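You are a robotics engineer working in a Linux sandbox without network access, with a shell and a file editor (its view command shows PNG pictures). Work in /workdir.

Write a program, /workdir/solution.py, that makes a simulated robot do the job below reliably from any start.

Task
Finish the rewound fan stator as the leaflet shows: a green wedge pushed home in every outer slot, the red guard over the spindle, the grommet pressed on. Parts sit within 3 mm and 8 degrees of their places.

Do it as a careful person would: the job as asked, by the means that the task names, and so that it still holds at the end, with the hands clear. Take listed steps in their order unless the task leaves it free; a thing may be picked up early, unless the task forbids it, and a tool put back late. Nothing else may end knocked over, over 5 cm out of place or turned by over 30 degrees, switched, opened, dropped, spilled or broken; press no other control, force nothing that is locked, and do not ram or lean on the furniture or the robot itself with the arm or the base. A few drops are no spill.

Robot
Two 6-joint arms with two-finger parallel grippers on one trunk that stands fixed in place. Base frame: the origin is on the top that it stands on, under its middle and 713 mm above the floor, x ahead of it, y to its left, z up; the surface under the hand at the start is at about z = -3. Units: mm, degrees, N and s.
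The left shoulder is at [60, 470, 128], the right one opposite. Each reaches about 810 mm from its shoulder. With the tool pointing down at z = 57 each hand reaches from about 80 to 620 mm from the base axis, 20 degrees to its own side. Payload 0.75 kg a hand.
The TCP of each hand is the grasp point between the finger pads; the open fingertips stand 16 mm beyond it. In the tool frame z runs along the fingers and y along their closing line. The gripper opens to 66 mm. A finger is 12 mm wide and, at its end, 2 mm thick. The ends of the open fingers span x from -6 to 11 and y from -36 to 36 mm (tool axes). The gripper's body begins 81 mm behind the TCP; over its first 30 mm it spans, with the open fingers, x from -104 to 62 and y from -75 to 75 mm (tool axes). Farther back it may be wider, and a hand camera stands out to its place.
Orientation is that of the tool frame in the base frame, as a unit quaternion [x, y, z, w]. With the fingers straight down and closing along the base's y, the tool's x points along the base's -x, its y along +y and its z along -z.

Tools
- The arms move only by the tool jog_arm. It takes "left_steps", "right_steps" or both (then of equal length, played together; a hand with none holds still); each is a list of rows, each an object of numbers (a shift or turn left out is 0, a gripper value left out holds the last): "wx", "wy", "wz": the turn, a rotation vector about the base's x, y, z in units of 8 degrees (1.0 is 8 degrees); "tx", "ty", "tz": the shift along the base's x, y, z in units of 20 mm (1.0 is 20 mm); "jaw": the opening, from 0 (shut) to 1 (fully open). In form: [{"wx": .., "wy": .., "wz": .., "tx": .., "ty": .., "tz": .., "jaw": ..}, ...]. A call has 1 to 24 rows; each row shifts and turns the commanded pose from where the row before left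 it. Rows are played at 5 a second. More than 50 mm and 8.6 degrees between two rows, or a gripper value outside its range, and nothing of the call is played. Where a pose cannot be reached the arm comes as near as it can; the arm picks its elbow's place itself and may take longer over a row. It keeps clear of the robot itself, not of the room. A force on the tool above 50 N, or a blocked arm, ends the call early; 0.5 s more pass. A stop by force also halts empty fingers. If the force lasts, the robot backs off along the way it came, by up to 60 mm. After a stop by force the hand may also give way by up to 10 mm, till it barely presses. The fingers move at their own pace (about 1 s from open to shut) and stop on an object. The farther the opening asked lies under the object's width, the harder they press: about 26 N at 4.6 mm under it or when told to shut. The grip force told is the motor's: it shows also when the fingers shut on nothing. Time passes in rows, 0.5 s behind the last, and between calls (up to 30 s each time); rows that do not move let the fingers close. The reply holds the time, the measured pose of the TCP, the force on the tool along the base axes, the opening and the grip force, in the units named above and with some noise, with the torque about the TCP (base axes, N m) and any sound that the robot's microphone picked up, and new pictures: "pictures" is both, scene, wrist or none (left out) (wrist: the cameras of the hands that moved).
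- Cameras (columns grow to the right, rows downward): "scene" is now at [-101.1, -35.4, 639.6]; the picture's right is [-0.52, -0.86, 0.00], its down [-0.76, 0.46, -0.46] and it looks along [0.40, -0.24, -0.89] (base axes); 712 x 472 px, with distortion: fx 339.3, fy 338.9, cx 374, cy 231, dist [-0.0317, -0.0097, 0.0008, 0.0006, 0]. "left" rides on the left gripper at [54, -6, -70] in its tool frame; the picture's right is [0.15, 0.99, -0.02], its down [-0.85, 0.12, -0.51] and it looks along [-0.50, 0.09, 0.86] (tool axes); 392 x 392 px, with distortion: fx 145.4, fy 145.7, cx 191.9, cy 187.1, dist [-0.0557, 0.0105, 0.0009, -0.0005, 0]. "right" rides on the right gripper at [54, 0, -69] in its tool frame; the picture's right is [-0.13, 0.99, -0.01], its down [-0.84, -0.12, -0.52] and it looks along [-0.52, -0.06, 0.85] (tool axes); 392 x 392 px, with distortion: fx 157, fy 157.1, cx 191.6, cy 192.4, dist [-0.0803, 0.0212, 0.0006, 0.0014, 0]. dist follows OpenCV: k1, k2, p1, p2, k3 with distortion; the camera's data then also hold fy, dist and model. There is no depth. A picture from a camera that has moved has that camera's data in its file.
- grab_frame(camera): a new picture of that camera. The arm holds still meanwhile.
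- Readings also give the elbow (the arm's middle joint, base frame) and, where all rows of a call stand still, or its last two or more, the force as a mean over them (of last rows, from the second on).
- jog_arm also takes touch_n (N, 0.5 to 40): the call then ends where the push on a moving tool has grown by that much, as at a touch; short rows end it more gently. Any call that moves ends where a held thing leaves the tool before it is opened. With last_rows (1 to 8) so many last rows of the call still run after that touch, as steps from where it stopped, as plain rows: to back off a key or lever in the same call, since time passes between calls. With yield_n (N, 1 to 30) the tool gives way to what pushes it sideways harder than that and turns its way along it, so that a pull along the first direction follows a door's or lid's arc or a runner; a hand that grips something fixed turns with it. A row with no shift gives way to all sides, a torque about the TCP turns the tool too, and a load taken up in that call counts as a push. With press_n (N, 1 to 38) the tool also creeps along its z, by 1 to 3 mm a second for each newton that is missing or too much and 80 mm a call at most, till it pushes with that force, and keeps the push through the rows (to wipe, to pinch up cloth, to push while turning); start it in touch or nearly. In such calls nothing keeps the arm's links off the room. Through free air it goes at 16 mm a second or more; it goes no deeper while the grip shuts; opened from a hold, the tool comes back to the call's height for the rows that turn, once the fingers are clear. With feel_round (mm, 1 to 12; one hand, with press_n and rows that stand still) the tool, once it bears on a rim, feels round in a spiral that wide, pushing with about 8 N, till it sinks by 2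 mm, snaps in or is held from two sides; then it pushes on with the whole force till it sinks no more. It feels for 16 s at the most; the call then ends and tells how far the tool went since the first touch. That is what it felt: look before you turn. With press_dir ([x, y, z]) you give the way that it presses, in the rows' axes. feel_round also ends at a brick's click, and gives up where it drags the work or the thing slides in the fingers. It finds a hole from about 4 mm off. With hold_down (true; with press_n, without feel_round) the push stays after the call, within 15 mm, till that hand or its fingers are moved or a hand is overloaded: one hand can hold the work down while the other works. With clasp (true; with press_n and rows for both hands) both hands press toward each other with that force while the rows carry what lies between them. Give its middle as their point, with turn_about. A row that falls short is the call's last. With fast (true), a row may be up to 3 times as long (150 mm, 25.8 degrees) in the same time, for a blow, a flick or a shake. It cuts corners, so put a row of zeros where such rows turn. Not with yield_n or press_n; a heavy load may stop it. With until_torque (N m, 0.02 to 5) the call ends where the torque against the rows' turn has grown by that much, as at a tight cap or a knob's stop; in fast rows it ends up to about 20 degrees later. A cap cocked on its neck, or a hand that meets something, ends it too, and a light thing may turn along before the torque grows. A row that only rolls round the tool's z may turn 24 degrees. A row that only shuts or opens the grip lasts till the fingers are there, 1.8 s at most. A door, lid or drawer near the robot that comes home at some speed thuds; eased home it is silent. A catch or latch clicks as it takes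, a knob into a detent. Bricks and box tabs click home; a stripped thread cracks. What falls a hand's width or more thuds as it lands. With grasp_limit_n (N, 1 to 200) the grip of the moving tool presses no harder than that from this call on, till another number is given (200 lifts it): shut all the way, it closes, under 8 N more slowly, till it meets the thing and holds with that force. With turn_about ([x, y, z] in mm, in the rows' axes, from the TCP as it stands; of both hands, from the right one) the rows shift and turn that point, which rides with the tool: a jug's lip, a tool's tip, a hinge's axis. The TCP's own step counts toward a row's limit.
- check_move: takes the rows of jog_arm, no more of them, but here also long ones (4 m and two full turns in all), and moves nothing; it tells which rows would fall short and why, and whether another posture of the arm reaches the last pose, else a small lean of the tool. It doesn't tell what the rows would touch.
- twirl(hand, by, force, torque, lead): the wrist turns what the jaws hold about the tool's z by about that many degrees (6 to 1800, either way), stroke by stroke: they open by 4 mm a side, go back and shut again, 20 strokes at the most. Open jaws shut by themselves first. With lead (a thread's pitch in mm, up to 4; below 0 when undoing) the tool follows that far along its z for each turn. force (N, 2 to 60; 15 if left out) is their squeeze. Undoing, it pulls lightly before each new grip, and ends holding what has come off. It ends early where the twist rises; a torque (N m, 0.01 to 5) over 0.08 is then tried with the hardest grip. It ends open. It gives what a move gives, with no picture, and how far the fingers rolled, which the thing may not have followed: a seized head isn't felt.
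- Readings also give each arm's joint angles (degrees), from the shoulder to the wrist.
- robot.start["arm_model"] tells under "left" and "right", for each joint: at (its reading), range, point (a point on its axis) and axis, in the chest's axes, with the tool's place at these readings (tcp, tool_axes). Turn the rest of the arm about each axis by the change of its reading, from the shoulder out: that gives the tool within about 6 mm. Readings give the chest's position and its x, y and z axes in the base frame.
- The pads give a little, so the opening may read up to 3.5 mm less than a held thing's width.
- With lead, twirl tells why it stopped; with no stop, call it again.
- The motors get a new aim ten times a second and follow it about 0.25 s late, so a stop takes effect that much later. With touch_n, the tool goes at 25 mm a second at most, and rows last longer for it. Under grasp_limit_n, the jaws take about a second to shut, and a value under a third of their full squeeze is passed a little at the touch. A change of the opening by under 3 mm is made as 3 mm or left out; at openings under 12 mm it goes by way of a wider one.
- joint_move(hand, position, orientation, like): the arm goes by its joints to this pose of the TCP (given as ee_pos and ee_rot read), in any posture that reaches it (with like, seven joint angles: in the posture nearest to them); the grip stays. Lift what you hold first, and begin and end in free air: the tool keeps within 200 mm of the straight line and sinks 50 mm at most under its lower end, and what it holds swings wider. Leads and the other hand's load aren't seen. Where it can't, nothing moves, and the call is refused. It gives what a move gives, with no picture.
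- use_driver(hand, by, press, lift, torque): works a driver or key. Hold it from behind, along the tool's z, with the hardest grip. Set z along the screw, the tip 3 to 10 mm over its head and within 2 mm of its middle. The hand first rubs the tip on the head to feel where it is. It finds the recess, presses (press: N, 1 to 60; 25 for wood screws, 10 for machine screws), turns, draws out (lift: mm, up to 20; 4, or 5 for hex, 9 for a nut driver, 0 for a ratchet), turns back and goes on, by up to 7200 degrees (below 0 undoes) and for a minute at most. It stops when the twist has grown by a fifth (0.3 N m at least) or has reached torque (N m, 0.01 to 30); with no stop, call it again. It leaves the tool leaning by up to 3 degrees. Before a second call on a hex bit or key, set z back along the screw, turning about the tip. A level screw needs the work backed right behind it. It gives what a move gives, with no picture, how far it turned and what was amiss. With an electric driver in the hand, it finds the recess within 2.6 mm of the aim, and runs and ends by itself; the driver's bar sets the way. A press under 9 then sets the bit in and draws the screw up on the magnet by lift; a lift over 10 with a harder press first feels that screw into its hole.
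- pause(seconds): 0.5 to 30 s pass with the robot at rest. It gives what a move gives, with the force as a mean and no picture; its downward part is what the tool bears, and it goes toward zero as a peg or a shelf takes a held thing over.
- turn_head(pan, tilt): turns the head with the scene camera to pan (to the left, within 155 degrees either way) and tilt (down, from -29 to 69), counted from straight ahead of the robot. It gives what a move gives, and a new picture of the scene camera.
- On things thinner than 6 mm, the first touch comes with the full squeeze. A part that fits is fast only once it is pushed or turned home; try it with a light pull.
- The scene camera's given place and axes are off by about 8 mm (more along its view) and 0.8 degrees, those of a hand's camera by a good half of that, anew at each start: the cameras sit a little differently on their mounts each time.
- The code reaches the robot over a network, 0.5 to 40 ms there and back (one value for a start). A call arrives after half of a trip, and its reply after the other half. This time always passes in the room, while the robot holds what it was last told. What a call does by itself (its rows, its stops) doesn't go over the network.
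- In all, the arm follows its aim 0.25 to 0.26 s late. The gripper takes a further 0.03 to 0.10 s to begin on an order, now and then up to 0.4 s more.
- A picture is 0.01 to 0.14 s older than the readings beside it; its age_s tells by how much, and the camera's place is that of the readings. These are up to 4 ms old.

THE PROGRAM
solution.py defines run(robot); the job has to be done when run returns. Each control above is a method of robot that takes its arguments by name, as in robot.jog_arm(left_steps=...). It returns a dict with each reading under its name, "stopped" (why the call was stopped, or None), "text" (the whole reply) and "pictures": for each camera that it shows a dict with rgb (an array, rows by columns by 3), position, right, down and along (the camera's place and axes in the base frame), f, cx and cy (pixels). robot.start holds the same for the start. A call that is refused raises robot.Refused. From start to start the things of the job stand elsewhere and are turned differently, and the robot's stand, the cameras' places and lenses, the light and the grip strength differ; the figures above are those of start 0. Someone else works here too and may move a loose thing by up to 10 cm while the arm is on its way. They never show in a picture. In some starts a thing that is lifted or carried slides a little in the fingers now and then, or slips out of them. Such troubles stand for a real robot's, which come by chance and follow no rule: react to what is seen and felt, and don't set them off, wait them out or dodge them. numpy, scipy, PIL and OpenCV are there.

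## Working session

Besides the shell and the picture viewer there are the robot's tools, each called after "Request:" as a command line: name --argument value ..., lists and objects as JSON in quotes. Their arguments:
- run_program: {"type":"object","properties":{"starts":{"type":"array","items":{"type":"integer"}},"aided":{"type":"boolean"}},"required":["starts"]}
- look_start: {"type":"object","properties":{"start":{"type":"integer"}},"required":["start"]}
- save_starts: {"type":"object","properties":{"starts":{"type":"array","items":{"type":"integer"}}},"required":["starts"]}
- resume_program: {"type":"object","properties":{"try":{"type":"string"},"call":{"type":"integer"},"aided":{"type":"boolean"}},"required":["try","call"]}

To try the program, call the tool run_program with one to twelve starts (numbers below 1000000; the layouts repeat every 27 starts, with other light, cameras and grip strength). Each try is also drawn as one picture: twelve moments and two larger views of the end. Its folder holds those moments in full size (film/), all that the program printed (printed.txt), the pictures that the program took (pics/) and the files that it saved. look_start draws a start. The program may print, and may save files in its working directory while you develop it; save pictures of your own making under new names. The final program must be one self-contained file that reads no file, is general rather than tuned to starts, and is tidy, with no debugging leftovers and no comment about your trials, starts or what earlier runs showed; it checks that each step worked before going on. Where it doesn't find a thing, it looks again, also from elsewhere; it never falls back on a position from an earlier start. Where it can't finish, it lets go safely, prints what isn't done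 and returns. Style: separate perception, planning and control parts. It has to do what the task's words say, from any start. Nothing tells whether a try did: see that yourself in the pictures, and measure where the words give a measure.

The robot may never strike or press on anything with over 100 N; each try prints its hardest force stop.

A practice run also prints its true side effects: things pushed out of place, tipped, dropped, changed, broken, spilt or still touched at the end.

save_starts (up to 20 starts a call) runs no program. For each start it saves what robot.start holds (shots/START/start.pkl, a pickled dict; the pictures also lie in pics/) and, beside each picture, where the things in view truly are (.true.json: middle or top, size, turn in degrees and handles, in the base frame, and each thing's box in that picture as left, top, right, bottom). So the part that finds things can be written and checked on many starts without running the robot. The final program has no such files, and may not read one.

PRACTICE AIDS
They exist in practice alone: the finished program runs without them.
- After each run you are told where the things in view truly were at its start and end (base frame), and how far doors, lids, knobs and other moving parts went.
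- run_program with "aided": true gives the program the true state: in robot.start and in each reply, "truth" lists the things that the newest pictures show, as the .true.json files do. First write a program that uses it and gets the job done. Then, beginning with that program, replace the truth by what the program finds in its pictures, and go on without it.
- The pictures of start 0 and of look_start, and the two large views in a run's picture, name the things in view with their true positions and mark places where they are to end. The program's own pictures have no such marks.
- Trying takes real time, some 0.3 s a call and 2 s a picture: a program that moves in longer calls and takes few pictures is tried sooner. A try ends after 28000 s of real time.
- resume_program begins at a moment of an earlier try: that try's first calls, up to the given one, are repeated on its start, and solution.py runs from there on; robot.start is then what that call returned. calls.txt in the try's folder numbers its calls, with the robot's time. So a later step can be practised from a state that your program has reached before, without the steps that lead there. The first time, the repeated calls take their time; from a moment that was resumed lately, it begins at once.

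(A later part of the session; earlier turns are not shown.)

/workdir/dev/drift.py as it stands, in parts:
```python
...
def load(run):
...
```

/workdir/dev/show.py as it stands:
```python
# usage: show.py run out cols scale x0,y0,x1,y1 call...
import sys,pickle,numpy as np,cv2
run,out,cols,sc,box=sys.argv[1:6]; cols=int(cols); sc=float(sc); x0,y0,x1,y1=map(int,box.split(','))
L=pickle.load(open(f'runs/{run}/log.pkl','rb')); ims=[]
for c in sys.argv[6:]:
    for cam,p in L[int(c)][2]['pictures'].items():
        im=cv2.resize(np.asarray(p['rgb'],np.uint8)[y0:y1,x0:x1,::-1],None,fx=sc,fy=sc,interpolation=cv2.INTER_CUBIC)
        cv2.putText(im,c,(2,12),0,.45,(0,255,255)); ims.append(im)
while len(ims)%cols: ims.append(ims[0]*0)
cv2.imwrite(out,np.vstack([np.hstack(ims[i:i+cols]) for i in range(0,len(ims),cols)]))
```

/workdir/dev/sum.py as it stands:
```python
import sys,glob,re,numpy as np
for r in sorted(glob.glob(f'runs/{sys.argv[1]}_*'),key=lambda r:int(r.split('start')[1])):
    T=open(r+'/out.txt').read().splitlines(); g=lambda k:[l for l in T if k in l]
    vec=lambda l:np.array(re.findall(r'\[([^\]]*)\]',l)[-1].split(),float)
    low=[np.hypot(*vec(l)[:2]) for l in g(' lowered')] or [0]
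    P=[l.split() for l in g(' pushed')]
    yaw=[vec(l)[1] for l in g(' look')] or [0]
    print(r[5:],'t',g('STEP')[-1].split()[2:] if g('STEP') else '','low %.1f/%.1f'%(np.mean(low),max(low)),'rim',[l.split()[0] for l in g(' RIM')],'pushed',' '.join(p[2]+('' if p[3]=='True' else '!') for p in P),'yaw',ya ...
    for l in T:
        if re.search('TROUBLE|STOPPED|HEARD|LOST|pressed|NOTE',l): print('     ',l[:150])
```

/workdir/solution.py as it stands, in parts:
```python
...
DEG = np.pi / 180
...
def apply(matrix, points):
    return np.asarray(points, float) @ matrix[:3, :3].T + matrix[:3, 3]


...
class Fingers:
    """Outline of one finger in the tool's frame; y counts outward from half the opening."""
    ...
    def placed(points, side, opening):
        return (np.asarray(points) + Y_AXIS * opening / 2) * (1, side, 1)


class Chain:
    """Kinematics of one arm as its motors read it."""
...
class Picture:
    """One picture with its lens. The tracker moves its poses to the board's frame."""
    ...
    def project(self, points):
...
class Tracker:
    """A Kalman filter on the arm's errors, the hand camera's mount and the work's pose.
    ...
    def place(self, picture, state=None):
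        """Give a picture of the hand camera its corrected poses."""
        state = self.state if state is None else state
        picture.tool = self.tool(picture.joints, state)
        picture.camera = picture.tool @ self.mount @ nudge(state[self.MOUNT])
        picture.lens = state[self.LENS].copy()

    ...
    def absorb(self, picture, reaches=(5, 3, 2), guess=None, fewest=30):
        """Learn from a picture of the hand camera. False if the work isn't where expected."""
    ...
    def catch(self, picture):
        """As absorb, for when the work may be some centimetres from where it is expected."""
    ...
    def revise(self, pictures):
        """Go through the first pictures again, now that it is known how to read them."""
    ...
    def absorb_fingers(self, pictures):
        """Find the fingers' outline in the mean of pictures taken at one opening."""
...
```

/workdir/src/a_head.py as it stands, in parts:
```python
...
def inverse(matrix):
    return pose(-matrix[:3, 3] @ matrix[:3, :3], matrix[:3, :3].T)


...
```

Request:
run_program --starts '[4,17,7,32,36,39,40,41,42,43]' --aided true

```text
start 4: the program ran to its end; ended at 930 s after 451 calls; force stops 0; side effects: none; picture: runs/021_start4/film.png
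truly, at the start (base frame, mm): red guard disc middle [322.0, 30.0, 10.0], turned 60.0 degrees; black rubber grommet middle [212.0, -416.0, 9.0], turned -132.0 degrees; green slot wedge middle [264.0, -85.0, 18.0], turned 78.0 degrees; green slot wedge middle [266.0, -52.0, 18.0], turned 92.0 degrees; green slot wedge middle [309.0, -55.0, 18.0], turned 86.0 degrees; green slot wedge middle [311.0, -22.0, 18.0], turned 86.0 degrees; green slot wedge middle [249.0, -293.0, 18.0], turned -103.0 degrees; green slot wedge middle [229.0, -336.0, 18.0], turned -115.0 degrees; green slot wedge middle [275.0, -294.0, 18.0], turned -125.0 degrees; rewound fan stator middle [278.0, -190.0, 56.0], turned -94.0 degrees; stator leaflet middle [481.0, -200.0, 122.0], turned -94.0 degrees; wedging board middle [278.0, -190.0, 13.0], turned -94.0 degrees
truly, at the end (base frame, mm): red guard disc middle [278.0, -190.0, 58.0], turned 44.0 degrees; black rubber grommet middle [278.0, -191.0, 101.0], turned -98.0 degrees; green slot wedge middle [240.0, -145.0, 46.0], turned 130.0 degrees; green slot wedge middle [220.0, -201.0, 47.0], turned -170.0 degrees; green slot wedge middle [258.0, -246.0, 46.0], turned 70.0 degrees; green slot wedge middle [223.0, -170.0, 46.0], turned 159.0 degrees; green slot wedge middle [233.0, -229.0, 47.0], turned -140.0 degrees; green slot wedge middle [268.0, -132.0, 46.0], turned -80.0 degrees; green slot wedge middle [333.0, -211.0, 46.0], turned -20.0 degrees; green slot wedge middle [323.0, -153.0, 46.0], turned 39.0 degrees; green slot wedge middle [336.0, -180.0, 46.0], turned -170.0 degrees; rewound fan stator middle [278.0, -191.0, 56.0], turned -95.0 degrees; wedging board middle [278.0, -190.0, 13.0], turned -94.0 degrees; stator leaflet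 middle [481.0, -200.0, 122.0], turned -94.0 degrees
[1.3, -0.1, 0.0, 0.6, 0.6, 0.8, 0.7, 0.9, 0.3, 1.1, 2.1, 1.2]

start 17: the program ran to its end; ended at 1004 s after 486 calls; force stops 0; side effects: none; picture: runs/021_start17/film.png
truly, at the start (base frame, mm): red guard disc middle [164.0, 144.0, 9.0], turned 2.0 degrees; black rubber grommet middle [261.0, -306.0, 8.0], turned 33.0 degrees; green slot wedge middle [208.0, -15.0, 17.0], turned -64.0 degrees; green slot wedge middle [197.0, 41.0, 17.0], turned -78.0 degrees; green slot wedge middle [192.0, 88.0, 17.0], turned 101.0 degrees; green slot wedge middle [256.0, 31.0, 17.0], turned 98.0 degrees; green slot wedge middle [237.0, 50.0, 17.0], turned -73.0 degrees; green slot wedge middle [221.0, 105.0, 17.0], turned -62.0 degrees; green slot wedge middle [248.0, -189.0, 17.0], turned -77.0 degrees; green slot wedge middle [237.0, -220.0, 17.0], turned -57.0 degrees; green slot wedge middle [257.0, -271.0, 17.0], turned -90.0 degrees; green slot wedge middle [268.0, -187.0, 17.0], turned -72.0 degrees; green slot wedge middle [295.0, -212.0, 17.0], turned -84.0 degrees; green slot wedge middle [291.0, -259.0, 17.0], turned -44.0 degrees; stator leaflet middle [444.0, -37.0, 122.0], turned -78.0 degrees; rewound fan stator middle [246.0, -85.0, 54.0], turned -78.0 degrees
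truly, at the end (base frame, mm): red guard disc middle [246.0, -84.0, 56.0], turned -15.0 degrees; black rubber grommet middle [246.0, -84.0, 97.0], turned 61.0 degrees; green slot wedge middle [241.0, -142.0, 44.0], turned -94.0 degrees; green slot wedge middle [194.0, -109.0, 44.0], turned 26.0 degrees; green slot wedge middle [250.0, -27.0, 44.0], turned 86.0 degrees; green slot wedge middle [278.0, -37.0, 44.0], turned -124.0 degrees; green slot wedge middle [189.0, -80.0, 44.0], turned -5.0 degrees; green slot wedge middle [213.0, -132.0, 44.0], turned -125.0 degrees; green slot wedge middle [198.0, -52.0, 45.0], turned -35.0 degrees; green slot wedge middle [303.0, -89.0, 44.0], turned -4.0 degrees; green slot wedge middle [298.0, -60.0, 44.0], turned 26.0 degrees; green slot wedge middle [221.0, -33.0, 44.0], turned -65.0 degrees; green slot wedge middle [293.0, -117.0, 44.0], turned -34.0 degrees; rewound fan stator middle [246.0, -84.0, 54.0], turned -80.0 degrees; wedging board middle [246.0, -85.0, 12.0], turned -78.0 degrees; stator leaflet middle [444.0, -37.0, 122.0], turned -78.0 degrees
[0.3, 0.2, 0.9, 0.9, 0.8, 0.5, 0.4, 1.4, 0.9, 0.3, 1.3, 1.0]

start 7: the program ran to its end; ended at 948 s after 459 calls; force stops 0; side effects: none; picture: runs/021_start7/film.png
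truly, at the start (base frame, mm): red guard disc middle [290.0, 93.0, 13.0], turned -77.0 degrees; black rubber grommet middle [303.0, -362.0, 12.0], turned -52.0 degrees; green slot wedge middle [325.0, 1.0, 21.0], turned -78.0 degrees; green slot wedge middle [316.0, 43.0, 21.0], turned 86.0 degrees; green slot wedge middle [268.0, -255.0, 21.0], turned 95.0 degrees; green slot wedge middle [339.0, -234.0, 21.0], turned -59.0 degrees; green slot wedge middle [317.0, -329.0, 21.0], turned 102.0 degrees; rewound fan stator middle [297.0, -140.0, 58.0], turned -87.0 degrees; wedging board middle [297.0, -140.0, 16.0], turned -87.0 degrees; stator leaflet middle [485.0, -169.0, 124.0], turned -85.0 degrees
truly, at the end (base frame, mm): red guard disc middle [298.0, -139.0, 60.0], turned -92.0 degrees; black rubber grommet middle [297.0, -140.0, 102.0], turned -20.0 degrees; green slot wedge middle [352.0, -121.0, 48.0], turned -161.0 degrees; green slot wedge middle [259.0, -183.0, 49.0], turned -132.0 degrees; green slot wedge middle [286.0, -196.0, 49.0], turned -101.0 degrees; green slot wedge middle [336.0, -96.0, 49.0], turned 49.0 degrees; green slot wedge middle [309.0, -83.0, 48.0], turned -102.0 degrees; green slot wedge middle [279.0, -85.0, 48.0], turned -72.0 degrees; green slot wedge middle [341.0, -178.0, 48.0], turned 139.0 degrees; green slot wedge middle [241.0, -128.0, 49.0], turned -11.0 degrees; green slot wedge middle [254.0, -101.0, 49.0], turned -41.0 degrees; green slot wedge middle [354.0, -151.0, 48.0], turned -11.0 degrees; green slot wedge middle [243.0, -158.0, 48.0], turned -162.0 degrees; rewound fan stator middle [297.0, -140.0, 58.0], turned -86.0 degrees; wedging board middle [298.0, -140.0, 16.0], turned -87.0 degrees; stator leaflet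 middle [485.0, -169.0, 124.0], turned -85.0 degrees
[0.4, 0.2, 0.3, 0.2, 1.3, -0.2, 0.4, 1.1, 0.4, 0.1, 1.4, 1.3]

start 32: the program ran to its end; ended at 937 s after 459 calls; force stops 0; side effects: none; picture: runs/021_start32/film.png
truly, at the start (base frame, mm): red guard disc middle [179.0, 99.0, 8.0], turned -68.0 degrees; black rubber grommet middle [257.0, -338.0, 7.0], turned -36.0 degrees; green slot wedge middle [173.0, -246.0, 16.0], turned 97.0 degrees; green slot wedge middle [208.0, -277.0, 16.0], turned -78.0 degrees; green slot wedge middle [216.0, -293.0, 16.0], turned 108.0 degrees; green slot wedge middle [215.0, -239.0, 16.0], turned 86.0 degrees; green slot wedge middle [234.0, -271.0, 16.0], turned -84.0 degrees; green slot wedge middle [256.0, -308.0, 16.0], turned -98.0 degrees; ball bearing middle [637.0, 218.0, 53.0], turned -83.0 degrees; part wound stator middle [637.0, 216.0, 48.0], turned -83.0 degrees; drift punch middle [742.0, 506.0, -2.0], turned -82.0 degrees; work cloth middle [524.0, 130.0, -9.0], its own corners [[197.0, 491.0, -7.0], [345.0, -312.0, -9.0], [812.0, -192.0, -9.0], [712.0, 537.0, -8.0]], 100% lying open
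truly, at the end (base frame, mm): red guard disc middle [196.0, -136.0, 57.0], turned -72.0 degrees; black rubber grommet middle [195.0, -136.0, 99.0], turned -24.0 degrees; green slot wedge middle [184.0, -195.0, 45.0], turned 79.0 degrees; green slot wedge middle [137.0, -125.0, 45.0], turned 169.0 degrees; green slot wedge middle [207.0, -78.0, 44.0], turned 79.0 degrees; green slot wedge middle [156.0, -181.0, 45.0], turned -132.0 degrees; green slot wedge middle [150.0, -97.0, 44.0], turned -41.0 degrees; green slot wedge middle [252.0, -117.0, 44.0], turned -161.0 degrees; green slot wedge middle [254.0, -148.0, 46.0], turned -10.0 degrees; green slot wedge middle [240.0, -176.0, 45.0], turned 139.0 degrees; green slot wedge middle [235.0, -92.0, 46.0], turned -131.0 degrees; green slot wedge middle [139.0, -156.0, 44.0], turned 19.0 degrees; green slot wedge middle [215.0, -193.0, 45.0], turned -71.0 degrees; rewound fan stator middle [195.0, -136.0, 55.0], turned -86.0 degrees; wedging board middle [196.0, -136.0, 11.0], turned -83.0 degrees; stator leaflet middle [397.0, -106.0, 116.0], turned -83.0 degrees
[1.3, 0.4, 1.4, 0.5, 1.8, -0.2, -0.1, 0.5, 1.4, -0.0, 1.8, 1.0]

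start 36: the program crashed; ended at 52 s after 16 calls; force stops 0; side effects: none; picture: runs/021_start36/film.png
truly, at the start (base frame, mm): red guard disc middle [269.0, 131.0, 13.0], turned -119.0 degrees; black rubber grommet middle [216.0, -341.0, 12.0], turned -166.0 degrees; green slot wedge middle [185.0, -24.0, 21.0], turned -99.0 degrees; green slot wedge middle [181.0, 4.0, 21.0], turned 105.0 degrees; green slot wedge middle [200.0, 44.0, 21.0], turned 84.0 degrees; green slot wedge middle [234.0, -38.0, 21.0], turned 102.0 degrees; green slot wedge middle [242.0, 10.0, 21.0], turned -82.0 degrees; green slot wedge middle [244.0, 60.0, 21.0], turned 81.0 degrees; green slot wedge middle [179.0, -223.0, 21.0], turned -74.0 degrees; green slot wedge middle [223.0, -302.0, 21.0], turned 81.0 degrees; green slot wedge middle [228.0, -257.0, 21.0], turned -81.0 degrees; green slot wedge middle [265.0, -288.0, 21.0], turned 110.0 degrees; stator leaflet middle [425.0, -122.0, 127.0], turned -90.0 degrees; rewound fan stator middle [221.0, -127.0, 59.0], turned -90.0 degrees; wedging board middle [221.0, -127.0, 16.0], turned -90.0 degrees
truly, at the end (base frame, mm): red guard disc middle [269.0, 131.0, 13.0], turned -119.0 degrees; black rubber grommet middle [216.0, -341.0, 12.0], turned -166.0 degrees; green slot wedge middle [185.0, -24.0, 21.0], turned -99.0 degrees; green slot wedge middle [181.0, 4.0, 21.0], turned 105.0 degrees; green slot wedge middle [200.0, 44.0, 21.0], turned 84.0 degrees; green slot wedge middle [234.0, -38.0, 21.0], turned 102.0 degrees; green slot wedge middle [242.0, 10.0, 21.0], turned -82.0 degrees; green slot wedge middle [244.0, 60.0, 21.0], turned 81.0 degrees; green slot wedge middle [179.0, -223.0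, 21.0], turned -74.0 degrees; green slot wedge middle [200.0, -265.0, 21.0], turned -98.0 degrees; green slot wedge middle [223.0, -302.0, 21.0], turned 81.0 degrees; green slot wedge middle [229.0, -216.0, 21.0], turned 92.0 degrees; green slot wedge middle [228.0, -257.0, 21.0], turned -81.0 degrees; green slot wedge middle [265.0, -288.0, 21.0], turned 110.0 degrees; rewound fan stator middle [221.0, -127.0, 59.0], turned -90.0 degrees; stator leaflet middle [425.0, -122.0, 127.0], turned -90.0 degrees
truly, parts that move: red side cutters handle turns from 0 (shut) to 38 (open) degrees: -0 at the start, -0 to -0 on the way, -0 at the end
Traceback (most recent call last):
  File "solution.py", line 1725, in run
    _run(r)
    ~~~~^^^
  File "solution.py", line 1690, in run
    Job(robot).work()
    ~~~~~~~~~~~~~~~^^
  File "solution.py", line 1667, in work
    self.prepare()
    ~~~~~~~~~~~~^^
  File "solution.py", line 1409, in prepare
    raise Trouble("the hand camera's pictures don't match the work")
<run_path>.Trouble: the hand camera's pictures don't match the work

start 39: the program ran to its end; ended at 886 s after 417 calls; force stops 0; side effects: none; picture: runs/021_start39/film.png
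truly, at the start (base frame, mm): red guard disc middle [253.0, 92.0, 13.0], turned -25.0 degrees; black rubber grommet middle [257.0, -382.0, 12.0], turned -75.0 degrees; green slot wedge middle [200.0, -47.0, 22.0], turned -58.0 degrees; green slot wedge middle [239.0, 38.0, 22.0], turned -79.0 degrees; green slot wedge middle [211.0, -244.0, 22.0], turned -82.0 degrees; green slot wedge middle [229.0, -275.0, 22.0], turned 91.0 degrees; green slot wedge middle [215.0, -312.0, 22.0], turned -87.0 degrees; green slot wedge middle [268.0, -234.0, 22.0], turned 81.0 degrees; green slot wedge middle [256.0, -276.0, 22.0], turned -80.0 degrees; green slot wedge middle [275.0, -307.0, 22.0], turned -70.0 degrees; stator leaflet middle [430.0, -121.0, 121.0], turned -87.0 degrees; rewound fan stator middle [227.0, -137.0, 60.0], turned -87.0 degrees
truly, at the end (base frame, mm): red guard disc middle [226.0, -139.0, 62.0], turned -39.0 degrees; black rubber grommet middle [226.0, -139.0, 105.0], turned -29.0 degrees; green slot wedge middle [283.0, -120.0, 51.0], turned 19.0 degrees; green slot wedge middle [168.0, -128.0, 50.0], turned 168.0 degrees; green slot wedge middle [215.0, -198.0, 51.0], turned 79.0 degrees; green slot wedge middle [181.0, -100.0, 51.0], turned 139.0 degrees; green slot wedge middle [170.0, -159.0, 51.0], turned 19.0 degrees; green slot wedge middle [187.0, -184.0, 50.0], turned 49.0 degrees; green slot wedge middle [207.0, -83.0, 50.0], turned -71.0 degrees; green slot wedge middle [272.0, -178.0, 50.0], turned 139.0 degrees; green slot wedge middle [266.0, -94.0, 50.0], turned 49.0 degrees; green slot wedge middle [285.0, -151.0, 51.0], turned 168.0 degrees; green slot wedge middle [246.0, -196.0, 51.0], turned -71.0 degrees; rewound fan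 stator middle [226.0, -139.0, 60.0], turned -86.0 degrees; wedging board middle [227.0, -139.0, 16.0], turned -87.0 degrees; stator leaflet middle [430.0, -121.0, 121.0], turned -87.0 degrees
truly, parts that move: red side cutters handle turns from 0 (shut) to 38 (open) degrees: -0 at the start, -0 to -0 on the way, -0 at the end
[0.6, 0.9, 2.6, 3.3, 1.6, 1.0, 1.0, 3.1, 1.4, 2.0, 1.2, 2.6]

start 40: the program ran to its end; ended at 841 s after 386 calls; force stops 0; side effects: none; picture: runs/021_start40/film.png
truly, at the start (base frame, mm): red guard disc middle [247.0, 38.0, 13.0], turned 107.0 degrees; black rubber grommet middle [250.0, -451.0, 13.0], turned 60.0 degrees; green slot wedge middle [269.0, -96.0, 22.0], turned -67.0 degrees; green slot wedge middle [265.0, -15.0, 22.0], turned 116.0 degrees; green slot wedge middle [316.0, -46.0, 22.0], turned 98.0 degrees; green slot wedge middle [258.0, -375.0, 22.0], turned 92.0 degrees; green slot wedge middle [302.0, -368.0, 22.0], turned 71.0 degrees; rewound fan stator middle [270.0, -203.0, 59.0], turned -93.0 degrees; stator leaflet middle [475.0, -208.0, 128.0], turned -93.0 degrees; wedging board middle [270.0, -203.0, 16.0], turned -93.0 degrees
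truly, at the end (base frame, mm): red guard disc middle [271.0, -203.0, 61.0], turned 93.0 degrees; black rubber grommet middle [271.0, -203.0, 103.0], turned 102.0 degrees; green slot wedge middle [313.0, -163.0, 49.0], turned 43.0 degrees; green slot wedge middle [228.0, -243.0, 50.0], turned -137.0 degrees; green slot wedge middle [258.0, -146.0, 50.0], turned 103.0 degrees; green slot wedge middle [213.0, -216.0, 50.0], turned -168.0 degrees; green slot wedge middle [328.0, -190.0, 50.0], turned -167.0 degrees; green slot wedge middle [326.0, -221.0, 50.0], turned 163.0 degrees; green slot wedge middle [215.0, -186.0, 49.0], turned 162.0 degrees; green slot wedge middle [231.0, -160.0, 49.0], turned -48.0 degrees; rewound fan stator middle [271.0, -203.0, 59.0], turned -92.0 degrees; wedging board middle [271.0, -203.0, 16.0], turned -93.0 degrees; stator leaflet middle [475.0, -208.0, 128.0], turned -93.0 degrees
[-0.3, -0.9, 0.5, 0.8, 0.4, 1.1, 1.1, 0.2, -0.4, 0.5, 0.6, 1.2]

start 41: the program crashed; ended at 55 s after 16 calls; force stops 0; side effects: none; picture: runs/021_start41/film.png
truly, at the start (base frame, mm): red guard disc middle [265.0, 85.0, 8.0], turned -109.0 degrees; black rubber grommet middle [341.0, -370.0, 7.0], turned -23.0 degrees; green slot wedge middle [244.0, -72.0, 16.0], turned -108.0 degrees; green slot wedge middle [237.0, -12.0, 16.0], turned -73.0 degrees; green slot wedge middle [284.0, -37.0, 16.0], turned 99.0 degrees; green slot wedge middle [278.0, -4.0, 16.0], turned 100.0 degrees; green slot wedge middle [272.0, 29.0, 16.0], turned -73.0 degrees; green slot wedge middle [279.0, -249.0, 16.0], turned 97.0 degrees; green slot wedge middle [267.0, -286.0, 16.0], turned 92.0 degrees; green slot wedge middle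 [272.0, -307.0, 16.0], turned 136.0 degrees; green slot wedge middle [305.0, -253.0, 16.0], turned -87.0 degrees; green slot wedge middle [317.0, -300.0, 16.0], turned 94.0 degrees; green slot wedge middle [343.0, -288.0, 16.0], turned 95.0 degrees; rewound fan stator middle [281.0, -143.0, 54.0], turned -80.0 degrees; stator leaflet middle [481.0, -103.0, 120.0], turned -80.0 degrees; wedging board middle [281.0, -143.0, 11.0], turned -80.0 degrees
truly, at the end (base frame, mm): red guard disc middle [265.0, 85.0, 8.0], turned -109.0 degrees; black rubber grommet middle [341.0, -370.0, 7.0], turned -23.0 degrees; green slot wedge middle [244.0, -72.0, 16.0], turned -108.0 degrees; green slot wedge middle [237.0, -12.0, 16.0], turned -73.0 degrees; green slot wedge middle [230.0, 38.0, 16.0], turned 116.0 degrees; green slot wedge middle [284.0, -37.0, 16.0], turned 99.0 degrees; green slot wedge middle [278.0, -4.0, 16.0], turned 100.0 degrees; green slot wedge middle [272.0, 29.0, 16.0], turned -73.0 degrees; green slot wedge middle [279.0, -249.0, 16.0], turned 97.0 degrees; green slot wedge middle [267.0, -286.0, 16.0], turned 92.0 degrees; green slot wedge middle [272.0, -307.0, 16.0], turned 136.0 degrees; green slot wedge middle [305.0, -253.0, 16.0], turned -87.0 degrees; green slot wedge middle [317.0, -300.0, 16.0], turned 94.0 degrees; green slot wedge middle [343.0, -288.0, 16.0], turned 95.0 degrees; rewound fan stator middle [281.0, -143.0, 54.0], turned -80.0 degrees; stator leaflet middle [481.0, -103.0, 120.0], turned -80.0 degrees
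Traceback (most recent call last):
  File "solution.py", line 1725, in run
    _run(r)
    ~~~~^^^
  File "solution.py", line 1690, in run
    Job(robot).work()
    ~~~~~~~~~~~~~~~^^
  File "solution.py", line 1667, in work
    self.prepare()
    ~~~~~~~~~~~~^^
  File "solution.py", line 1409, in prepare
    raise Trouble("the hand camera's pictures don't match the work")
<run_path>.Trouble: the hand camera's pictures don't match the work

start 42: the program ran to its end; ended at 956 s after 477 calls; force stops 0; side effects: none; picture: runs/021_start42/film.png
truly, at the start (base frame, mm): red guard disc middle [304.0, 6.0, 11.0], turned -33.0 degrees; black rubber grommet middle [233.0, -427.0, 10.0], turned 7.0 degrees; green slot wedge middle [244.0, -120.0, 19.0], turned 89.0 degrees; green slot wedge middle [258.0, -89.0, 19.0], turned 85.0 degrees; green slot wedge middle [260.0, -35.0, 19.0], turned 87.0 degrees; green slot wedge middle [303.0, -107.0, 19.0], turned 106.0 degrees; green slot wedge middle [300.0, -74.0, 19.0], turned 89.0 degrees; green slot wedge middle [263.0, -62.0, 19.0], turned 108.0 degrees; green slot wedge middle [255.0, -302.0, 19.0], turned 81.0 degrees; green slot wedge middle [224.0, -360.0, 19.0], turned -67.0 degrees; green slot wedge middle [220.0, -391.0, 19.0], turned 69.0 degrees; green slot wedge middle [254.0, -319.0, 19.0], turned -65.0 degrees; green slot wedge middle [266.0, -355.0, 19.0], turned 73.0 degrees; green slot wedge middle [303.0, -386.0, 19.0], turned -105.0 degrees; rewound fan stator middle [262.0, -224.0, 57.0], turned -91.0 degrees; stator leaflet middle [466.0, -223.0, 124.0], turned -91.0 degrees
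truly, at the end (base frame, mm): red guard disc middle [263.0, -223.0, 58.0], turned -48.0 degrees; black rubber grommet middle [263.0, -223.0, 100.0], turned 6.0 degrees; green slot wedge middle [221.0, -263.0, 47.0], turned -136.0 degrees; green slot wedge middle [249.0, -167.0, 46.0], turned 104.0 degrees; green slot wedge middle [206.0, -237.0, 47.0], turned -166.0 degrees; green slot wedge middle [223.0, -181.0, 46.0], turned 134.0 degrees; green slot wedge middle [207.0, -207.0, 48.0], turned 164.0 degrees; green slot wedge middle [246.0, -279.0, 47.0], turned -106.0 degrees; green slot wedge middle [319.0, -240.0, 47.0], turned -16.0 degrees; green slot wedge middle [305.0, -183.0, 46.0], turned 44.0 degrees; green slot wedge middle [319.0, -209.0, 47.0], turned -166.0 degrees; green slot wedge middle [303.0, -265.0, 47.0], turned -47.0 degrees; rewound fan stator middle [263.0, -223.0, 57.0], turned -91.0 degrees; wedging board middle [263.0, -223.0, 14.0], turned -91.0 degrees; stator leaflet middle [466.0, -223.0, 124.0], turned -91.0 degrees; red side cutters middle [674.0, -195.0, 4.0], turned 44.0 degrees
truly, parts that move: red side cutters handle turns from 0 (shut) to 38 (open) degrees: -0 at the start, -0 to -0 on the way, -0 at the end
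[0.2, 1.2, 2.0, 1.2, 1.3, 0.5, 0.9, 1.4, 2.6, 2.1, 2.5, 2.6]

start 43: the program ran to its end; ended at 989 s after 475 calls; force stops 0; side effects: none; picture: runs/021_start43/film.png
truly, at the start (base frame, mm): red guard disc middle [312.0, 38.0, 10.0], turned -46.0 degrees; black rubber grommet middle [260.0, -414.0, 9.0], turned -72.0 degrees; green slot wedge middle [253.0, -98.0, 18.0], turned 94.0 degrees; green slot wedge middle [296.0, -100.0, 18.0], turned 91.0 degrees; green slot wedge middle [297.0, -66.0, 18.0], turned 88.0 degrees; green slot wedge middle [315.0, -34.0, 18.0], turned 103.0 degrees; green slot wedge middle [242.0, -288.0, 18.0], turned -113.0 degrees; green slot wedge middle [222.0, -378.0, 18.0], turned -92.0 degrees; green slot wedge middle [303.0, -308.0, 18.0], turned -104.0 degrees; rewound fan stator middle [271.0, -205.0, 57.0], turned -92.0 degrees; stator leaflet middle [475.0, -207.0, 125.0], turned -92.0 degrees; wedging board middle [271.0, -205.0, 13.0], turned -92.0 degrees
truly, at the end (base frame, mm): red guard disc middle [272.0, -203.0, 58.0], turned -60.0 degrees; black rubber grommet middle [271.0, -204.0, 101.0], turned 3.0 degrees; green slot wedge middle [214.0, -186.0, 47.0], turned 163.0 degrees; green slot wedge middle [228.0, -245.0, 47.0], turned 43.0 degrees; green slot wedge middle [231.0, -160.0, 46.0], turned 133.0 degrees; green slot wedge middle [213.0, -217.0, 46.0], turned -167.0 degrees; green slot wedge middle [254.0, -261.0, 46.0], turned 73.0 degrees; green slot wedge middle [258.0, -146.0, 46.0], turned 102.0 degrees; green slot wedge middle [329.0, -222.0, 46.0], turned 163.0 degrees; green slot wedge middle [312.0, -248.0, 46.0], turned -47.0 degrees; green slot wedge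 middle [315.0, -163.0, 46.0], turned 43.0 degrees; green slot wedge middle [330.0, -190.0, 46.0], turned -167.0 degrees; green slot wedge middle [285.0, -262.0, 46.0], turned 103.0 degrees; rewound fan stator middle [271.0, -204.0, 57.0], turned -92.0 degrees; wedging board middle [271.0, -204.0, 13.0], turned -92.0 degrees; stator leaflet middle [475.0, -207.0, 125.0], turned -92.0 degrees
[0.1, 0.1, 1.4, 2.0, 1.4, 0.2, 1.0, 0.8, 1.5, 0.8, 1.2, 1.1]
```

```bash
cd /workdir && python dev/sum.py 021; for r in 36 41; do grep -v -e follow -e route runs/021_start$r/out.txt | tail -5; done; grep -h fingers runs/02[01]_*/out.txt | tr '\n' ';'; python dev/show.py 021_start36 /tmp/a.png 4 0.8 0,0,392,392 4 6 9 14; python dev/show.py 021_start41 /tmp/b.png 4 0.8 0,0,392,392 4 6 9 14; python -c "
import cv2,numpy as np
a,b=cv2.imread('/tmp/a.png'),cv2.imread('/tmp/b.png'); print(a.shape,b.shape); cv2.imwrite('/tmp/c.png',np.vstack([a,b]))"
```

```text
021_start4 t ['grommet', '873.6'] low 0.6/1.1 rim [] pushed 1.6 2.6 1.3 1.0 1.0 0.7 0.7 1.3 0.4 1.6 1.5 0.4 -2.1! -2.8! yaw -0.85
      441  pressed -2.9 True
021_start7 t ['grommet', '872.1'] low 0.7/1.4 rim [] pushed 1.5 1.2 1.2 0.4 1.4 1.3 1.6 0.9 1.7 0.5 1.5 0.9 -0.2! 0.4 yaw 0.75
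021_start17 t ['grommet', '926.3'] low 0.6/1.1 rim [] pushed 0.0 -1.0 -1.1 -0.4 0.2 0.4 0.5 1.4 0.6 0.9 0.1 0.6 0.0! -0.1 yaw -1.91
021_start32 t ['grommet', '866.4'] low 0.6/1.5 rim [] pushed 1.1 1.3 2.4 1.5 1.8 0.5 1.4 1.0 1.3 0.5 1.5 0.7 0.0! 0.3 yaw -3.05
021_start36 t  low 0.0/0.0 rim [] pushed  yaw 0
021_start39 t ['grommet', '805.2'] low 0.7/1.4 rim [] pushed 1.7 1.6 2.0 2.2 0.8 0.7 1.1 2.3 2.0 1.5 0.9 2.1 -0.3! -0.4 yaw 0.8
021_start40 t ['grommet', '756.9'] low 0.6/1.1 rim [] pushed 0.9 1.0 1.6 2.4 1.7 2.1 2.9 0.3 0.2 0.8 0.4 1.7 -0.7! 2.3 yaw 0.61
021_start41 t  low 0.0/0.0 rim [] pushed  yaw 0
021_start42 t ['grommet', '875.5'] low 0.8/1.4 rim [] pushed 1.0 1.8 1.8 2.1 1.3 1.1 0.6 1.2 1.6 1.5 2.8 4.4 0.0! 0.1 yaw -0.06
021_start43 t ['grommet', '908.0'] low 0.6/1.2 rim [] pushed 0.3 -0.6 0.5 1.4 0.9 0.8 1.5 1.0 2.3 1.6 2.1 0.7 -0.0! 0.2 yaw -0.04
16 fingers 23 0.4571340756805673
16 fingers 20 0.2663120021464812
16 fingers 66 0.22352570833180965;16 fingers 64 0.22104699280746326;16 fingers 65 0.17891644270884255;16 fingers 66 0.1553345047529934;16 fingers 66 0.20294153863807723;16 fingers 66 0.20384100681239503;17 fingers 66 0.19931225814233877;16 fingers 66 0.21369942009245702;16 fingers 66 0.19617450473754766;17 fingers 62 0.16248429730584782;16 fingers 23 0.4571340756805673;16 fingers 65 0.16179160992638628;16 fingers 66 0.2230481812714575;16 fingers 65 0.1706623914551817;16 fingers 20 0.2663120021464812;16 fingers 64 0.11702876140806757;16 fingers 61 0.19308772243602132;16 fingers 66 0.11844150746137687;(314, 1256, 3) (314, 1256, 3)
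```

View /tmp/c.png

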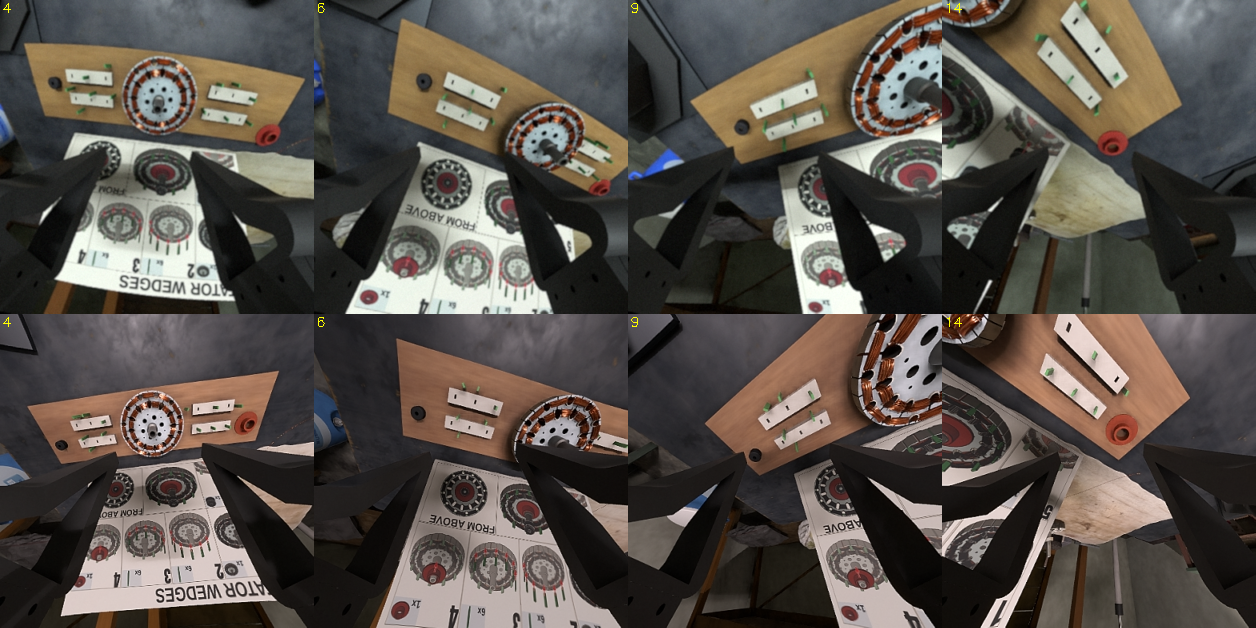

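```bash
cd /workdir && cat > dev/t9.py <<'E'
exec(open('solution.py').read().split('import pickle as _pickle')[0])
import pickle,time,sys
np.set_printoptions(precision=2,suppress=True,linewidth=200,legacy="1.25"); say=print
def survey_of(run):
    L=pickle.load(open(f'runs/{run}/log.pkl','rb')); st=L[0][2]; ch=Chain(st,'right')
    S=[i for i,(n,k,o) in enumerate(L) if o.get('tag')=='survey' and o['pictures']]
    tr=Tracker(ch,Picture(st['pictures']['right'],ch,st),L[S[0]][2]['state'][20:24])
    P=[]
    for i in S:
        p=Picture(L[i][2]['pictures']['right'],ch,L[i][2]); tr.place(p); tr.catch(p); P.append(p)
    M=tr.revise(P)
    return tr,P,M,L
if __name__=='__main__':
    ims=[]
    for run in sys.argv[1:]:
        tr,P,M,L=survey_of(run); print(run,len(M),tr.state[9:12],tr.state[12:15]/DEG,np.sqrt(np.diag(tr.covariance))[9:12],tr.state[:6]/DEG)
        im=cv2.resize(np.clip(np.mean([p.rgb for p in P],0)*2,0,255).astype(np.uint8)[...,::-1],None,fx=2,fy=2); p=P[-1]
        def draw(col):
            tr.place(p)
            for side in (1,-1):
                pts=Fingers.placed([Fingers.OUTER+35*Fingers.OUTER_RISE,Fingers.OUTER,Fingers.FRONT,Fingers.BACK,Fingers.BACK+45*Fingers.BACK_RISE],side,p.opening)
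                cv2.polylines(im,[(p.project(apply(p.tool,pts))*2+.5).astype(np.int32)],False,col)
        draw((0,0,255)); tr.absorb_fingers(P); draw((0,255,0)); print('   after',tr.state[9:12],tr.state[12:15]/DEG,[tr.absorb(m,(2,2)) for m in M].count(True),tr.state[9:12])
        ims.append(im[280:640,40:744])
    cv2.imwrite('/tmp/a.png',np.hstack(ims[:2]))
E
python dev/t9.py 021_start36 021_start41 021_start39 021_start40 021_start42 021_start43 021_start32
```

```text
021_start36 10 [-1.88 -4.34 -5.23] [-0.11 -0.41 -0.66] [0.74 0.8  1.13] [ 3.29  0.28  0.64 -3.46  0.12 -2.17]
fingers 23 0.4571340756805673
   after [-1.88 -4.34 -5.23] [-0.11 -0.41 -0.66] 9 [-2.67 -3.83 -4.74]
021_start41 10 [ 5.78 -0.39 -3.12] [-0.78  0.   -0.4 ] [0.63 0.79 1.12] [ 3.44 -0.22  0.53  4.22 -2.18 -1.23]
fingers 20 0.2663120021464812
   after [ 5.78 -0.39 -3.12] [-0.78  0.   -0.4 ] 9 [ 5.16  0.75 -2.97]
021_start39 11 [-3.86 -0.96 -2.72] [0.21 0.2  0.14] [0.59 0.72 1.02] [ 0.2   0.09  0.04  0.39  0.25 -1.62]
fingers 65 0.16179160992638628
   after [-3.92 -0.27 -3.67] [0.2  0.27 0.05] 11 [-3.96 -0.33 -3.54]
021_start40 11 [ 8.57  2.9  -2.32] [-0.02 -0.1  -0.36] [0.55 0.71 1.05] [-0.27 -0.29  0.21 -0.32 -1.54 -3.04]
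fingers 65 0.1706623914551817
   after [ 8.78  3.83 -3.85] [-0.01 -0.3  -0.06] 11 [ 8.76  3.8  -3.77]
021_start42 11 [ 1.48 -2.45  2.64] [-0.27 -0.03 -0.03] [0.54 0.72 1.03] [-0.08 -0.06  0.05 -0.92 -0.97 -0.  ]
fingers 64 0.11702876140806757
   after [ 1.43 -1.75  1.55] [-0.29  0.06 -0.18] 11 [ 1.38 -1.78  1.61]
021_start43 11 [-1.96  2.3  10.44] [0.11 0.59 0.16] [0.52 0.76 0.99] [-0.08 -0.1   0.33  0.99 -1.54 -2.74]
fingers 61 0.19308772243602132
   after [-1.91  2.77  9.56] [0.09 0.5  0.28] 11 [-1.94  2.72  9.66]
021_start32 11 [-2.09  2.06  3.25] [-0.25  0.4   0.15] [0.52 0.75 1.03] [-0.21  0.16 -0.04  1.14  1.5  -3.06]
fingers 62 0.16248429730584782
   after [-2.1   2.27  2.54] [-0.29  0.27  0.37] 11 [-2.09  2.24  2.62]
```

View /tmp/a.png

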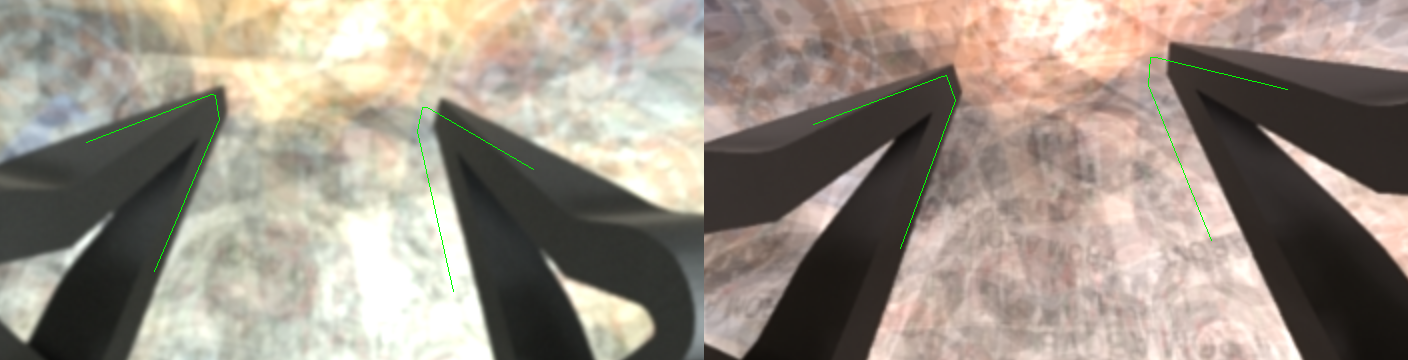

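```bash
cd /workdir && cat > /tmp/x.py <<'E'
__name__='x'
exec(open('dev/t9.py').read())
for run in ('021_start36','021_start41'):
    L=pickle.load(open(f'runs/{run}/log.pkl','rb')); st=L[0][2]; ch=Chain(st,'right')
    S=[i for i,(n,k,o) in enumerate(L) if o.get('tag')=='survey' and o['pictures']]
    tr=Tracker(ch,Picture(st['pictures']['right'],ch,st),L[S[0]][2]['state'][20:24]); print(run,tr.state[20:24]*[1,1,1,57.3],tr.mount[:3,3],[t for t in st['truth'] if 'board' in t['name']])
    P=[]
    for i in S:
        p=Picture(L[i][2]['pictures']['right'],ch,L[i][2]); m=(inverse(p.tool)@p.camera)[:3,3]; tr.place(p); ok=tr.catch(p); P.append(p)
        print(i,ok,p.quality,m,p.opening,tr.state[:6]/DEG,tr.state[9:12],tr.state[20:25],L[i][2]['pictures']['right'].get('age_s'))
    M=tr.revise(P); print([p.quality for p in P])
E
python /tmp/x.py
```

```text
021_start36 [ 212.   -128.      5.    -90.01] [ 56.01   8.23 -71.5 ] [{'name': 'wedging board', 'centre': [221.0, -127.0, 16.0], 'size': [538.0, 144.0, 39.0], 'yaw': -90.0, 'tilt': 0, 'foot_top_z': [-4.0, 35.0]}]
4 True (278, 289) [ 56.13   8.43 -71.51] 65.9 [ 0.41  0.06  0.16 -3.81  1.3  -1.14] [ 0.15 -0.56 -0.74] [ 221.92 -129.21    4.51   -1.61    1.05] 0.028
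5 True (133, 237) [ 56.14   8.29 -71.42] 65.9 [ 0.27  0.12  0.02 -3.59  0.96 -1.47] [ 1.68 -5.73 -4.41] [ 216.65 -127.17    4.61   -1.6     1.05] 0.048
6 True (259, 282) [ 56.46   8.22 -71.28] 65.9 [ 0.22 -0.07 -0.17 -3.59  1.32 -1.72] [ 2.31 -6.45 -5.08] [ 216.06 -127.76    3.85   -1.6     1.07] 0.019
7 True (189, 195) [ 56.16   8.48 -71.56] 65.9 [-0.68 -0.32  1.84 -3.58 -0.33 -1.21] [ 0.94 -4.8  -7.04] [ 221.1  -132.81   -1.32   -1.62    1.06] 0.024
8 True (120, 120) [ 56.1    8.02 -71.34] 65.9 [-0.47 -0.61  1.96 -3.52 -0.16 -1.57] [  0.75   3.35 -18.8 ] [ 218.99 -132.67   13.39   -1.61    1.07] 0.02
9 True (159, 163) [ 56.27   8.26 -71.64] 65.9 [-0.05 -0.45  2.05 -3.45 -0.56 -1.99] [  0.57   7.24 -22.18] [ 217.6  -129.97   16.86   -1.6     1.07] 0.02
11 False (101, 204) [ 55.99   8.6  -71.53] 65.9 [-0.05 -0.45  2.05 -3.45 -0.56 -1.99] [  0.57   7.24 -22.18] [ 217.6  -129.97   16.86   -1.6     1.07] 0.034
13 True (185, 191) [ 55.93   8.31 -71.62] 65.9 [-0.51  0.17  1.49 -3.48 -0.51 -1.83] [  0.24   5.06 -18.75] [ 221.81 -129.88   14.54   -1.6     1.06] 0.021
14 True (79, 135) [ 56.09   8.3  -71.47] 65.9 [ 0.22  0.18  1.03 -3.36 -0.11 -2.42] [ -0.81   0.17 -12.1 ] [ 216.69 -128.58    8.81   -1.58    1.06] 0.027
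15 True (160, 168) [ 56.54   8.27 -71.19] 65.9 [ 3.26  0.27  0.87 -3.45 -0.08 -2.05] [-2.23 -3.67 -6.13] [ 199.98 -120.71    1.91   -1.53    1.06] 0.03
16 True (245, 253) [ 56.27   8.35 -71.41] 65.9 [ 2.46  0.28  0.86 -3.46 -0.08 -2.08] [-2.06 -3.83 -5.98] [ 204.8  -122.86    1.72   -1.55    1.06] 0.032
[(278, 289), (134, 249), (260, 282), (189, 194), (120, 120), (160, 163), (100, 204), (185, 191), (79, 135), (161, 169), (243, 251)]
021_start41 [ 267.94 -146.8     5.    -80.01] [ 44.43   4.29 -66.57] [{'name': 'wedging board', 'centre': [281.0, -143.0, 11.0], 'size': [538.0, 144.0, 39.0], 'yaw': -80.0, 'tilt': 0, 'foot_top_z': [-9.0, 31.0]}]
4 True (273, 287) [ 44.15   4.16 -66.6 ] 65.9 [ 0.08 -0.41 -0.36  3.24 -1.48 -0.12] [-0.63 -0.32 -0.86] [ 275.48 -139.22    4.02   -1.4     1.05] 0.079
5 True (172, 264) [ 44.51   4.3  -66.59] 65.9 [-0.14 -0.33 -0.33  4.31 -1.32 -0.68] [10.22 -2.68 -6.68] [ 271.05 -127.93   -2.48   -1.39    1.09] 0.098
6 True (215, 254) [ 44.33   4.52 -66.72] 65.9 [-0.18 -0.41 -0.11  4.31 -1.42 -1.16] [ 9.6  -2.68 -4.76] [ 271.27 -129.09   -0.88   -1.39    1.07] 0.08
7 True (175, 178) [ 43.84   4.7  -66.86] 65.9 [-0.32 -0.57  1.6   4.36 -2.88 -0.64] [ 8.51  0.5  -7.92] [ 271.81 -131.55   -1.26   -1.4     1.06] 0.102
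8 True (86, 90) [ 44.45   4.43 -66.41] 65.9 [-0.49 -0.62  1.69  4.43 -2.99 -0.68] [  8.66   4.7  -13.59] [ 272.74 -131.89    5.87   -1.4     1.06] 0.099
9 True (155, 155) [ 44.5    4.44 -66.35] 65.9 [-3.17 -0.37  2.03  4.43 -3.57 -0.71] [  8.78   6.83 -14.81] [ 289.99 -140.83    4.95   -1.45    1.06] 0.1
11 False (86, 189) [ 44.39   4.48 -66.63] 65.9 [-3.17 -0.37  2.03  4.43 -3.57 -0.71] [  8.78   6.83 -14.81] [ 289.99 -140.83    4.95   -1.45    1.06] 0.095
13 True (202, 202) [ 44.44   4.69 -66.38] 65.9 [-3.05 -0.32  1.88  4.37 -3.48 -0.8 ] [  8.73   7.42 -15.17] [ 289.21 -140.52    6.83   -1.44    1.06] 0.075
14 True (77, 126) [ 44.31   4.59 -66.7 ] 65.9 [-1.81 -0.45  1.21  4.4  -2.67 -1.46] [ 7.09  1.72 -7.43] [ 281.49 -137.66    1.46   -1.41    1.06] 0.073
15 True (143, 156) [ 44.26   4.44 -66.59] 65.9 [ 2.31 -0.24  0.91  4.31 -2.59 -1.17] [ 5.92 -0.49 -3.64] [ 259.3  -122.05   -3.31   -1.34    1.06] 0.073
16 True (229, 231) [ 44.54   4.56 -66.78] 65.9 [ 1.69 -0.25  0.99  4.31 -2.63 -1.14] [ 6.05 -0.53 -3.46] [ 262.78 -124.53   -3.7    -1.35    1.06] 0.084
[(273, 287), (173, 264), (215, 254), (175, 177), (87, 90), (156, 156), (85, 187), (202, 202), (77, 126), (144, 157), (229, 231)]
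```

```bash
cd /workdir && cat > /tmp/x.py <<'E'
__name__='x'
exec(open('dev/t9.py').read())
Tracker.SPREAD[12:15]=2.5*DEG
for run in ('021_start36','021_start41','021_start43'):
    L=pickle.load(open(f'runs/{run}/log.pkl','rb')); st=L[0][2]; ch=Chain(st,'right')
    S=[i for i,(n,k,o) in enumerate(L) if o.get('tag')=='survey' and o['pictures']]
    tr=Tracker(ch,Picture(st['pictures']['right'],ch,st),L[S[0]][2]['state'][20:24]); print(run)
    P=[]
    for i in S:
        p=Picture(L[i][2]['pictures']['right'],ch,L[i][2]); tr.place(p); ok=tr.catch(p); P.append(p)
        if i<8: print(i,ok,p.quality,tr.state[:6]/DEG,tr.state[9:12],tr.state[12:15]/DEG,tr.state[20:25])
    M=tr.revise(P); print([p.quality for p in P]); print(tr.state[:6]/DEG,tr.state[9:12],tr.state[12:15]/DEG,tr.state[15:18]); tr.absorb_fingers(P);  print(tr.state[:6]/DEG,tr.state[9:12],tr.state[12:15]/DEG)
E
python /tmp/x.py
```

```text
021_start36
4 True (166, 290) [ 0.39  0.14  0.09 -2.11  0.63 -0.86] [ 0.97 -0.37 -0.4 ] [-1.31 -0.87 -1.4 ] [ 218.62 -138.42    4.87   -1.6     1.06]
5 True (220, 229) [ 0.36  0.26  0.16 -3.55  0.68 -0.74] [ 1.95 -5.49 -3.25] [-0.06 -0.2  -0.79] [ 214.94 -139.18    5.86   -1.61    1.04]
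6 True (256, 276) [ 0.28  1.27  1.08 -3.67 -1.26 -1.47] [-1.38 -2.96 -1.23] [-0.17 -0.08 -0.91] [ 219.85 -136.79    7.17   -1.59    0.99]
7 True (188, 191) [ 0.05  1.42  1.92 -3.69 -2.34 -1.66] [-1.23 -1.35 -3.68] [-0.11 -0.43 -0.44] [ 221.9  -136.45    1.18   -1.6     1.  ]
[(157, 292), (221, 230), (258, 275), (188, 190), (124, 124), (164, 167), (99, 202), (72, 183), (82, 120), (79, 153), (136, 248)]
[ 2.47  0.04  2.43 -3.47 -1.36 -2.11] [-3.09 -2.38  0.6 ] [-0.29 -0.57 -0.3 ] [ 0.   -0.35  0.21]
fingers 60 0.21586029405108165
[ 1.04 -0.08  2.59 -3.63 -1.16 -1.76] [-5.7  -0.79 -1.87] [-0.4  -0.38 -0.16]
021_start41
4 True (274, 288) [ 0.12 -0.34 -0.28  2.12 -0.79 -0.1 ] [-0.42 -0.29 -1.01] [0.42 1.28 0.77] [ 276.27 -141.6     3.73   -1.4     1.04]
5 True (143, 239) [-0.18 -0.38 -0.4   4.34 -1.09 -0.12] [ 8.95 -3.23 -6.61] [-1.05  0.36 -1.05] [ 270.47 -128.82   -1.82   -1.39    1.08]
6 True (216, 255) [-0.2  -0.55 -0.15  4.34 -1.13  0.18] [ 8.19 -3.25 -4.57] [-1.05  0.56 -1.48] [ 270.35 -130.17    0.29   -1.38    1.07]
7 True (159, 163) [-0.19 -0.73  1.65  4.4  -2.65  1.13] [ 6.77 -0.47 -7.24] [-1.08  0.81 -1.83] [ 269.91 -132.1    -1.39   -1.39    1.06]
[(273, 288), (170, 266), (218, 256), (159, 164), (90, 98), (156, 156), (85, 186), (201, 201), (22, 126), (127, 134), (229, 231)]
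[ 4.57 -0.26  1.1   4.35 -2.65  2.73] [ 4.66  1.19 -7.19] [-1.01  1.9  -3.42] [-0.   -0.12 -0.83]
fingers 16 0.09001729598199679
[ 4.57 -0.26  1.1   4.35 -2.65  2.73] [ 4.66  1.19 -7.19] [-1.01  1.9  -3.42]
021_start43
4 True (275, 278) [ 0.3  -0.04  0.05  0.77 -0.92 -1.3 ] [-0.21 -1.11  0.33] [-0.15  1.31 -0.07] [ 263.43 -201.01    6.65   -1.61    1.07]
5 True (203, 205) [ 0.42 -0.25 -0.04  0.93 -0.99 -1.69] [-2.01  4.89  4.98] [-0.06  0.96 -0.27] [ 270.71 -202.22    6.7    -1.6     1.08]
6 True (199, 200) [ 0.37  0.05  0.01  0.95 -1.34 -1.87] [-2.54  5.11  5.46] [-0.04  1.06 -0.41] [ 271.76 -201.61    6.84   -1.6     1.07]
7 True (117, 117) [ 0.36  0.12  0.03  0.95 -1.45 -1.89] [-2.68  5.27  5.58] [ 0.    1.05 -0.42] [ 272.05 -201.37    6.58   -1.6     1.07]
[(275, 278), (203, 205), (199, 200), (117, 117), (96, 96), (113, 113), (133, 133), (148, 148), (88, 88), (136, 136), (209, 209)]
[-0.07 -0.1   0.33  0.98 -1.53 -1.19] [-3.12  2.31 10.46] [-0.01  1.54 -1.05] [-0.   -0.35 -0.65]
fingers 61 0.19431426382179304
[-0.3  -0.08  0.31  0.99 -1.53 -2.87] [-1.92  2.76  9.56] [0.09 0.51 0.29]
```

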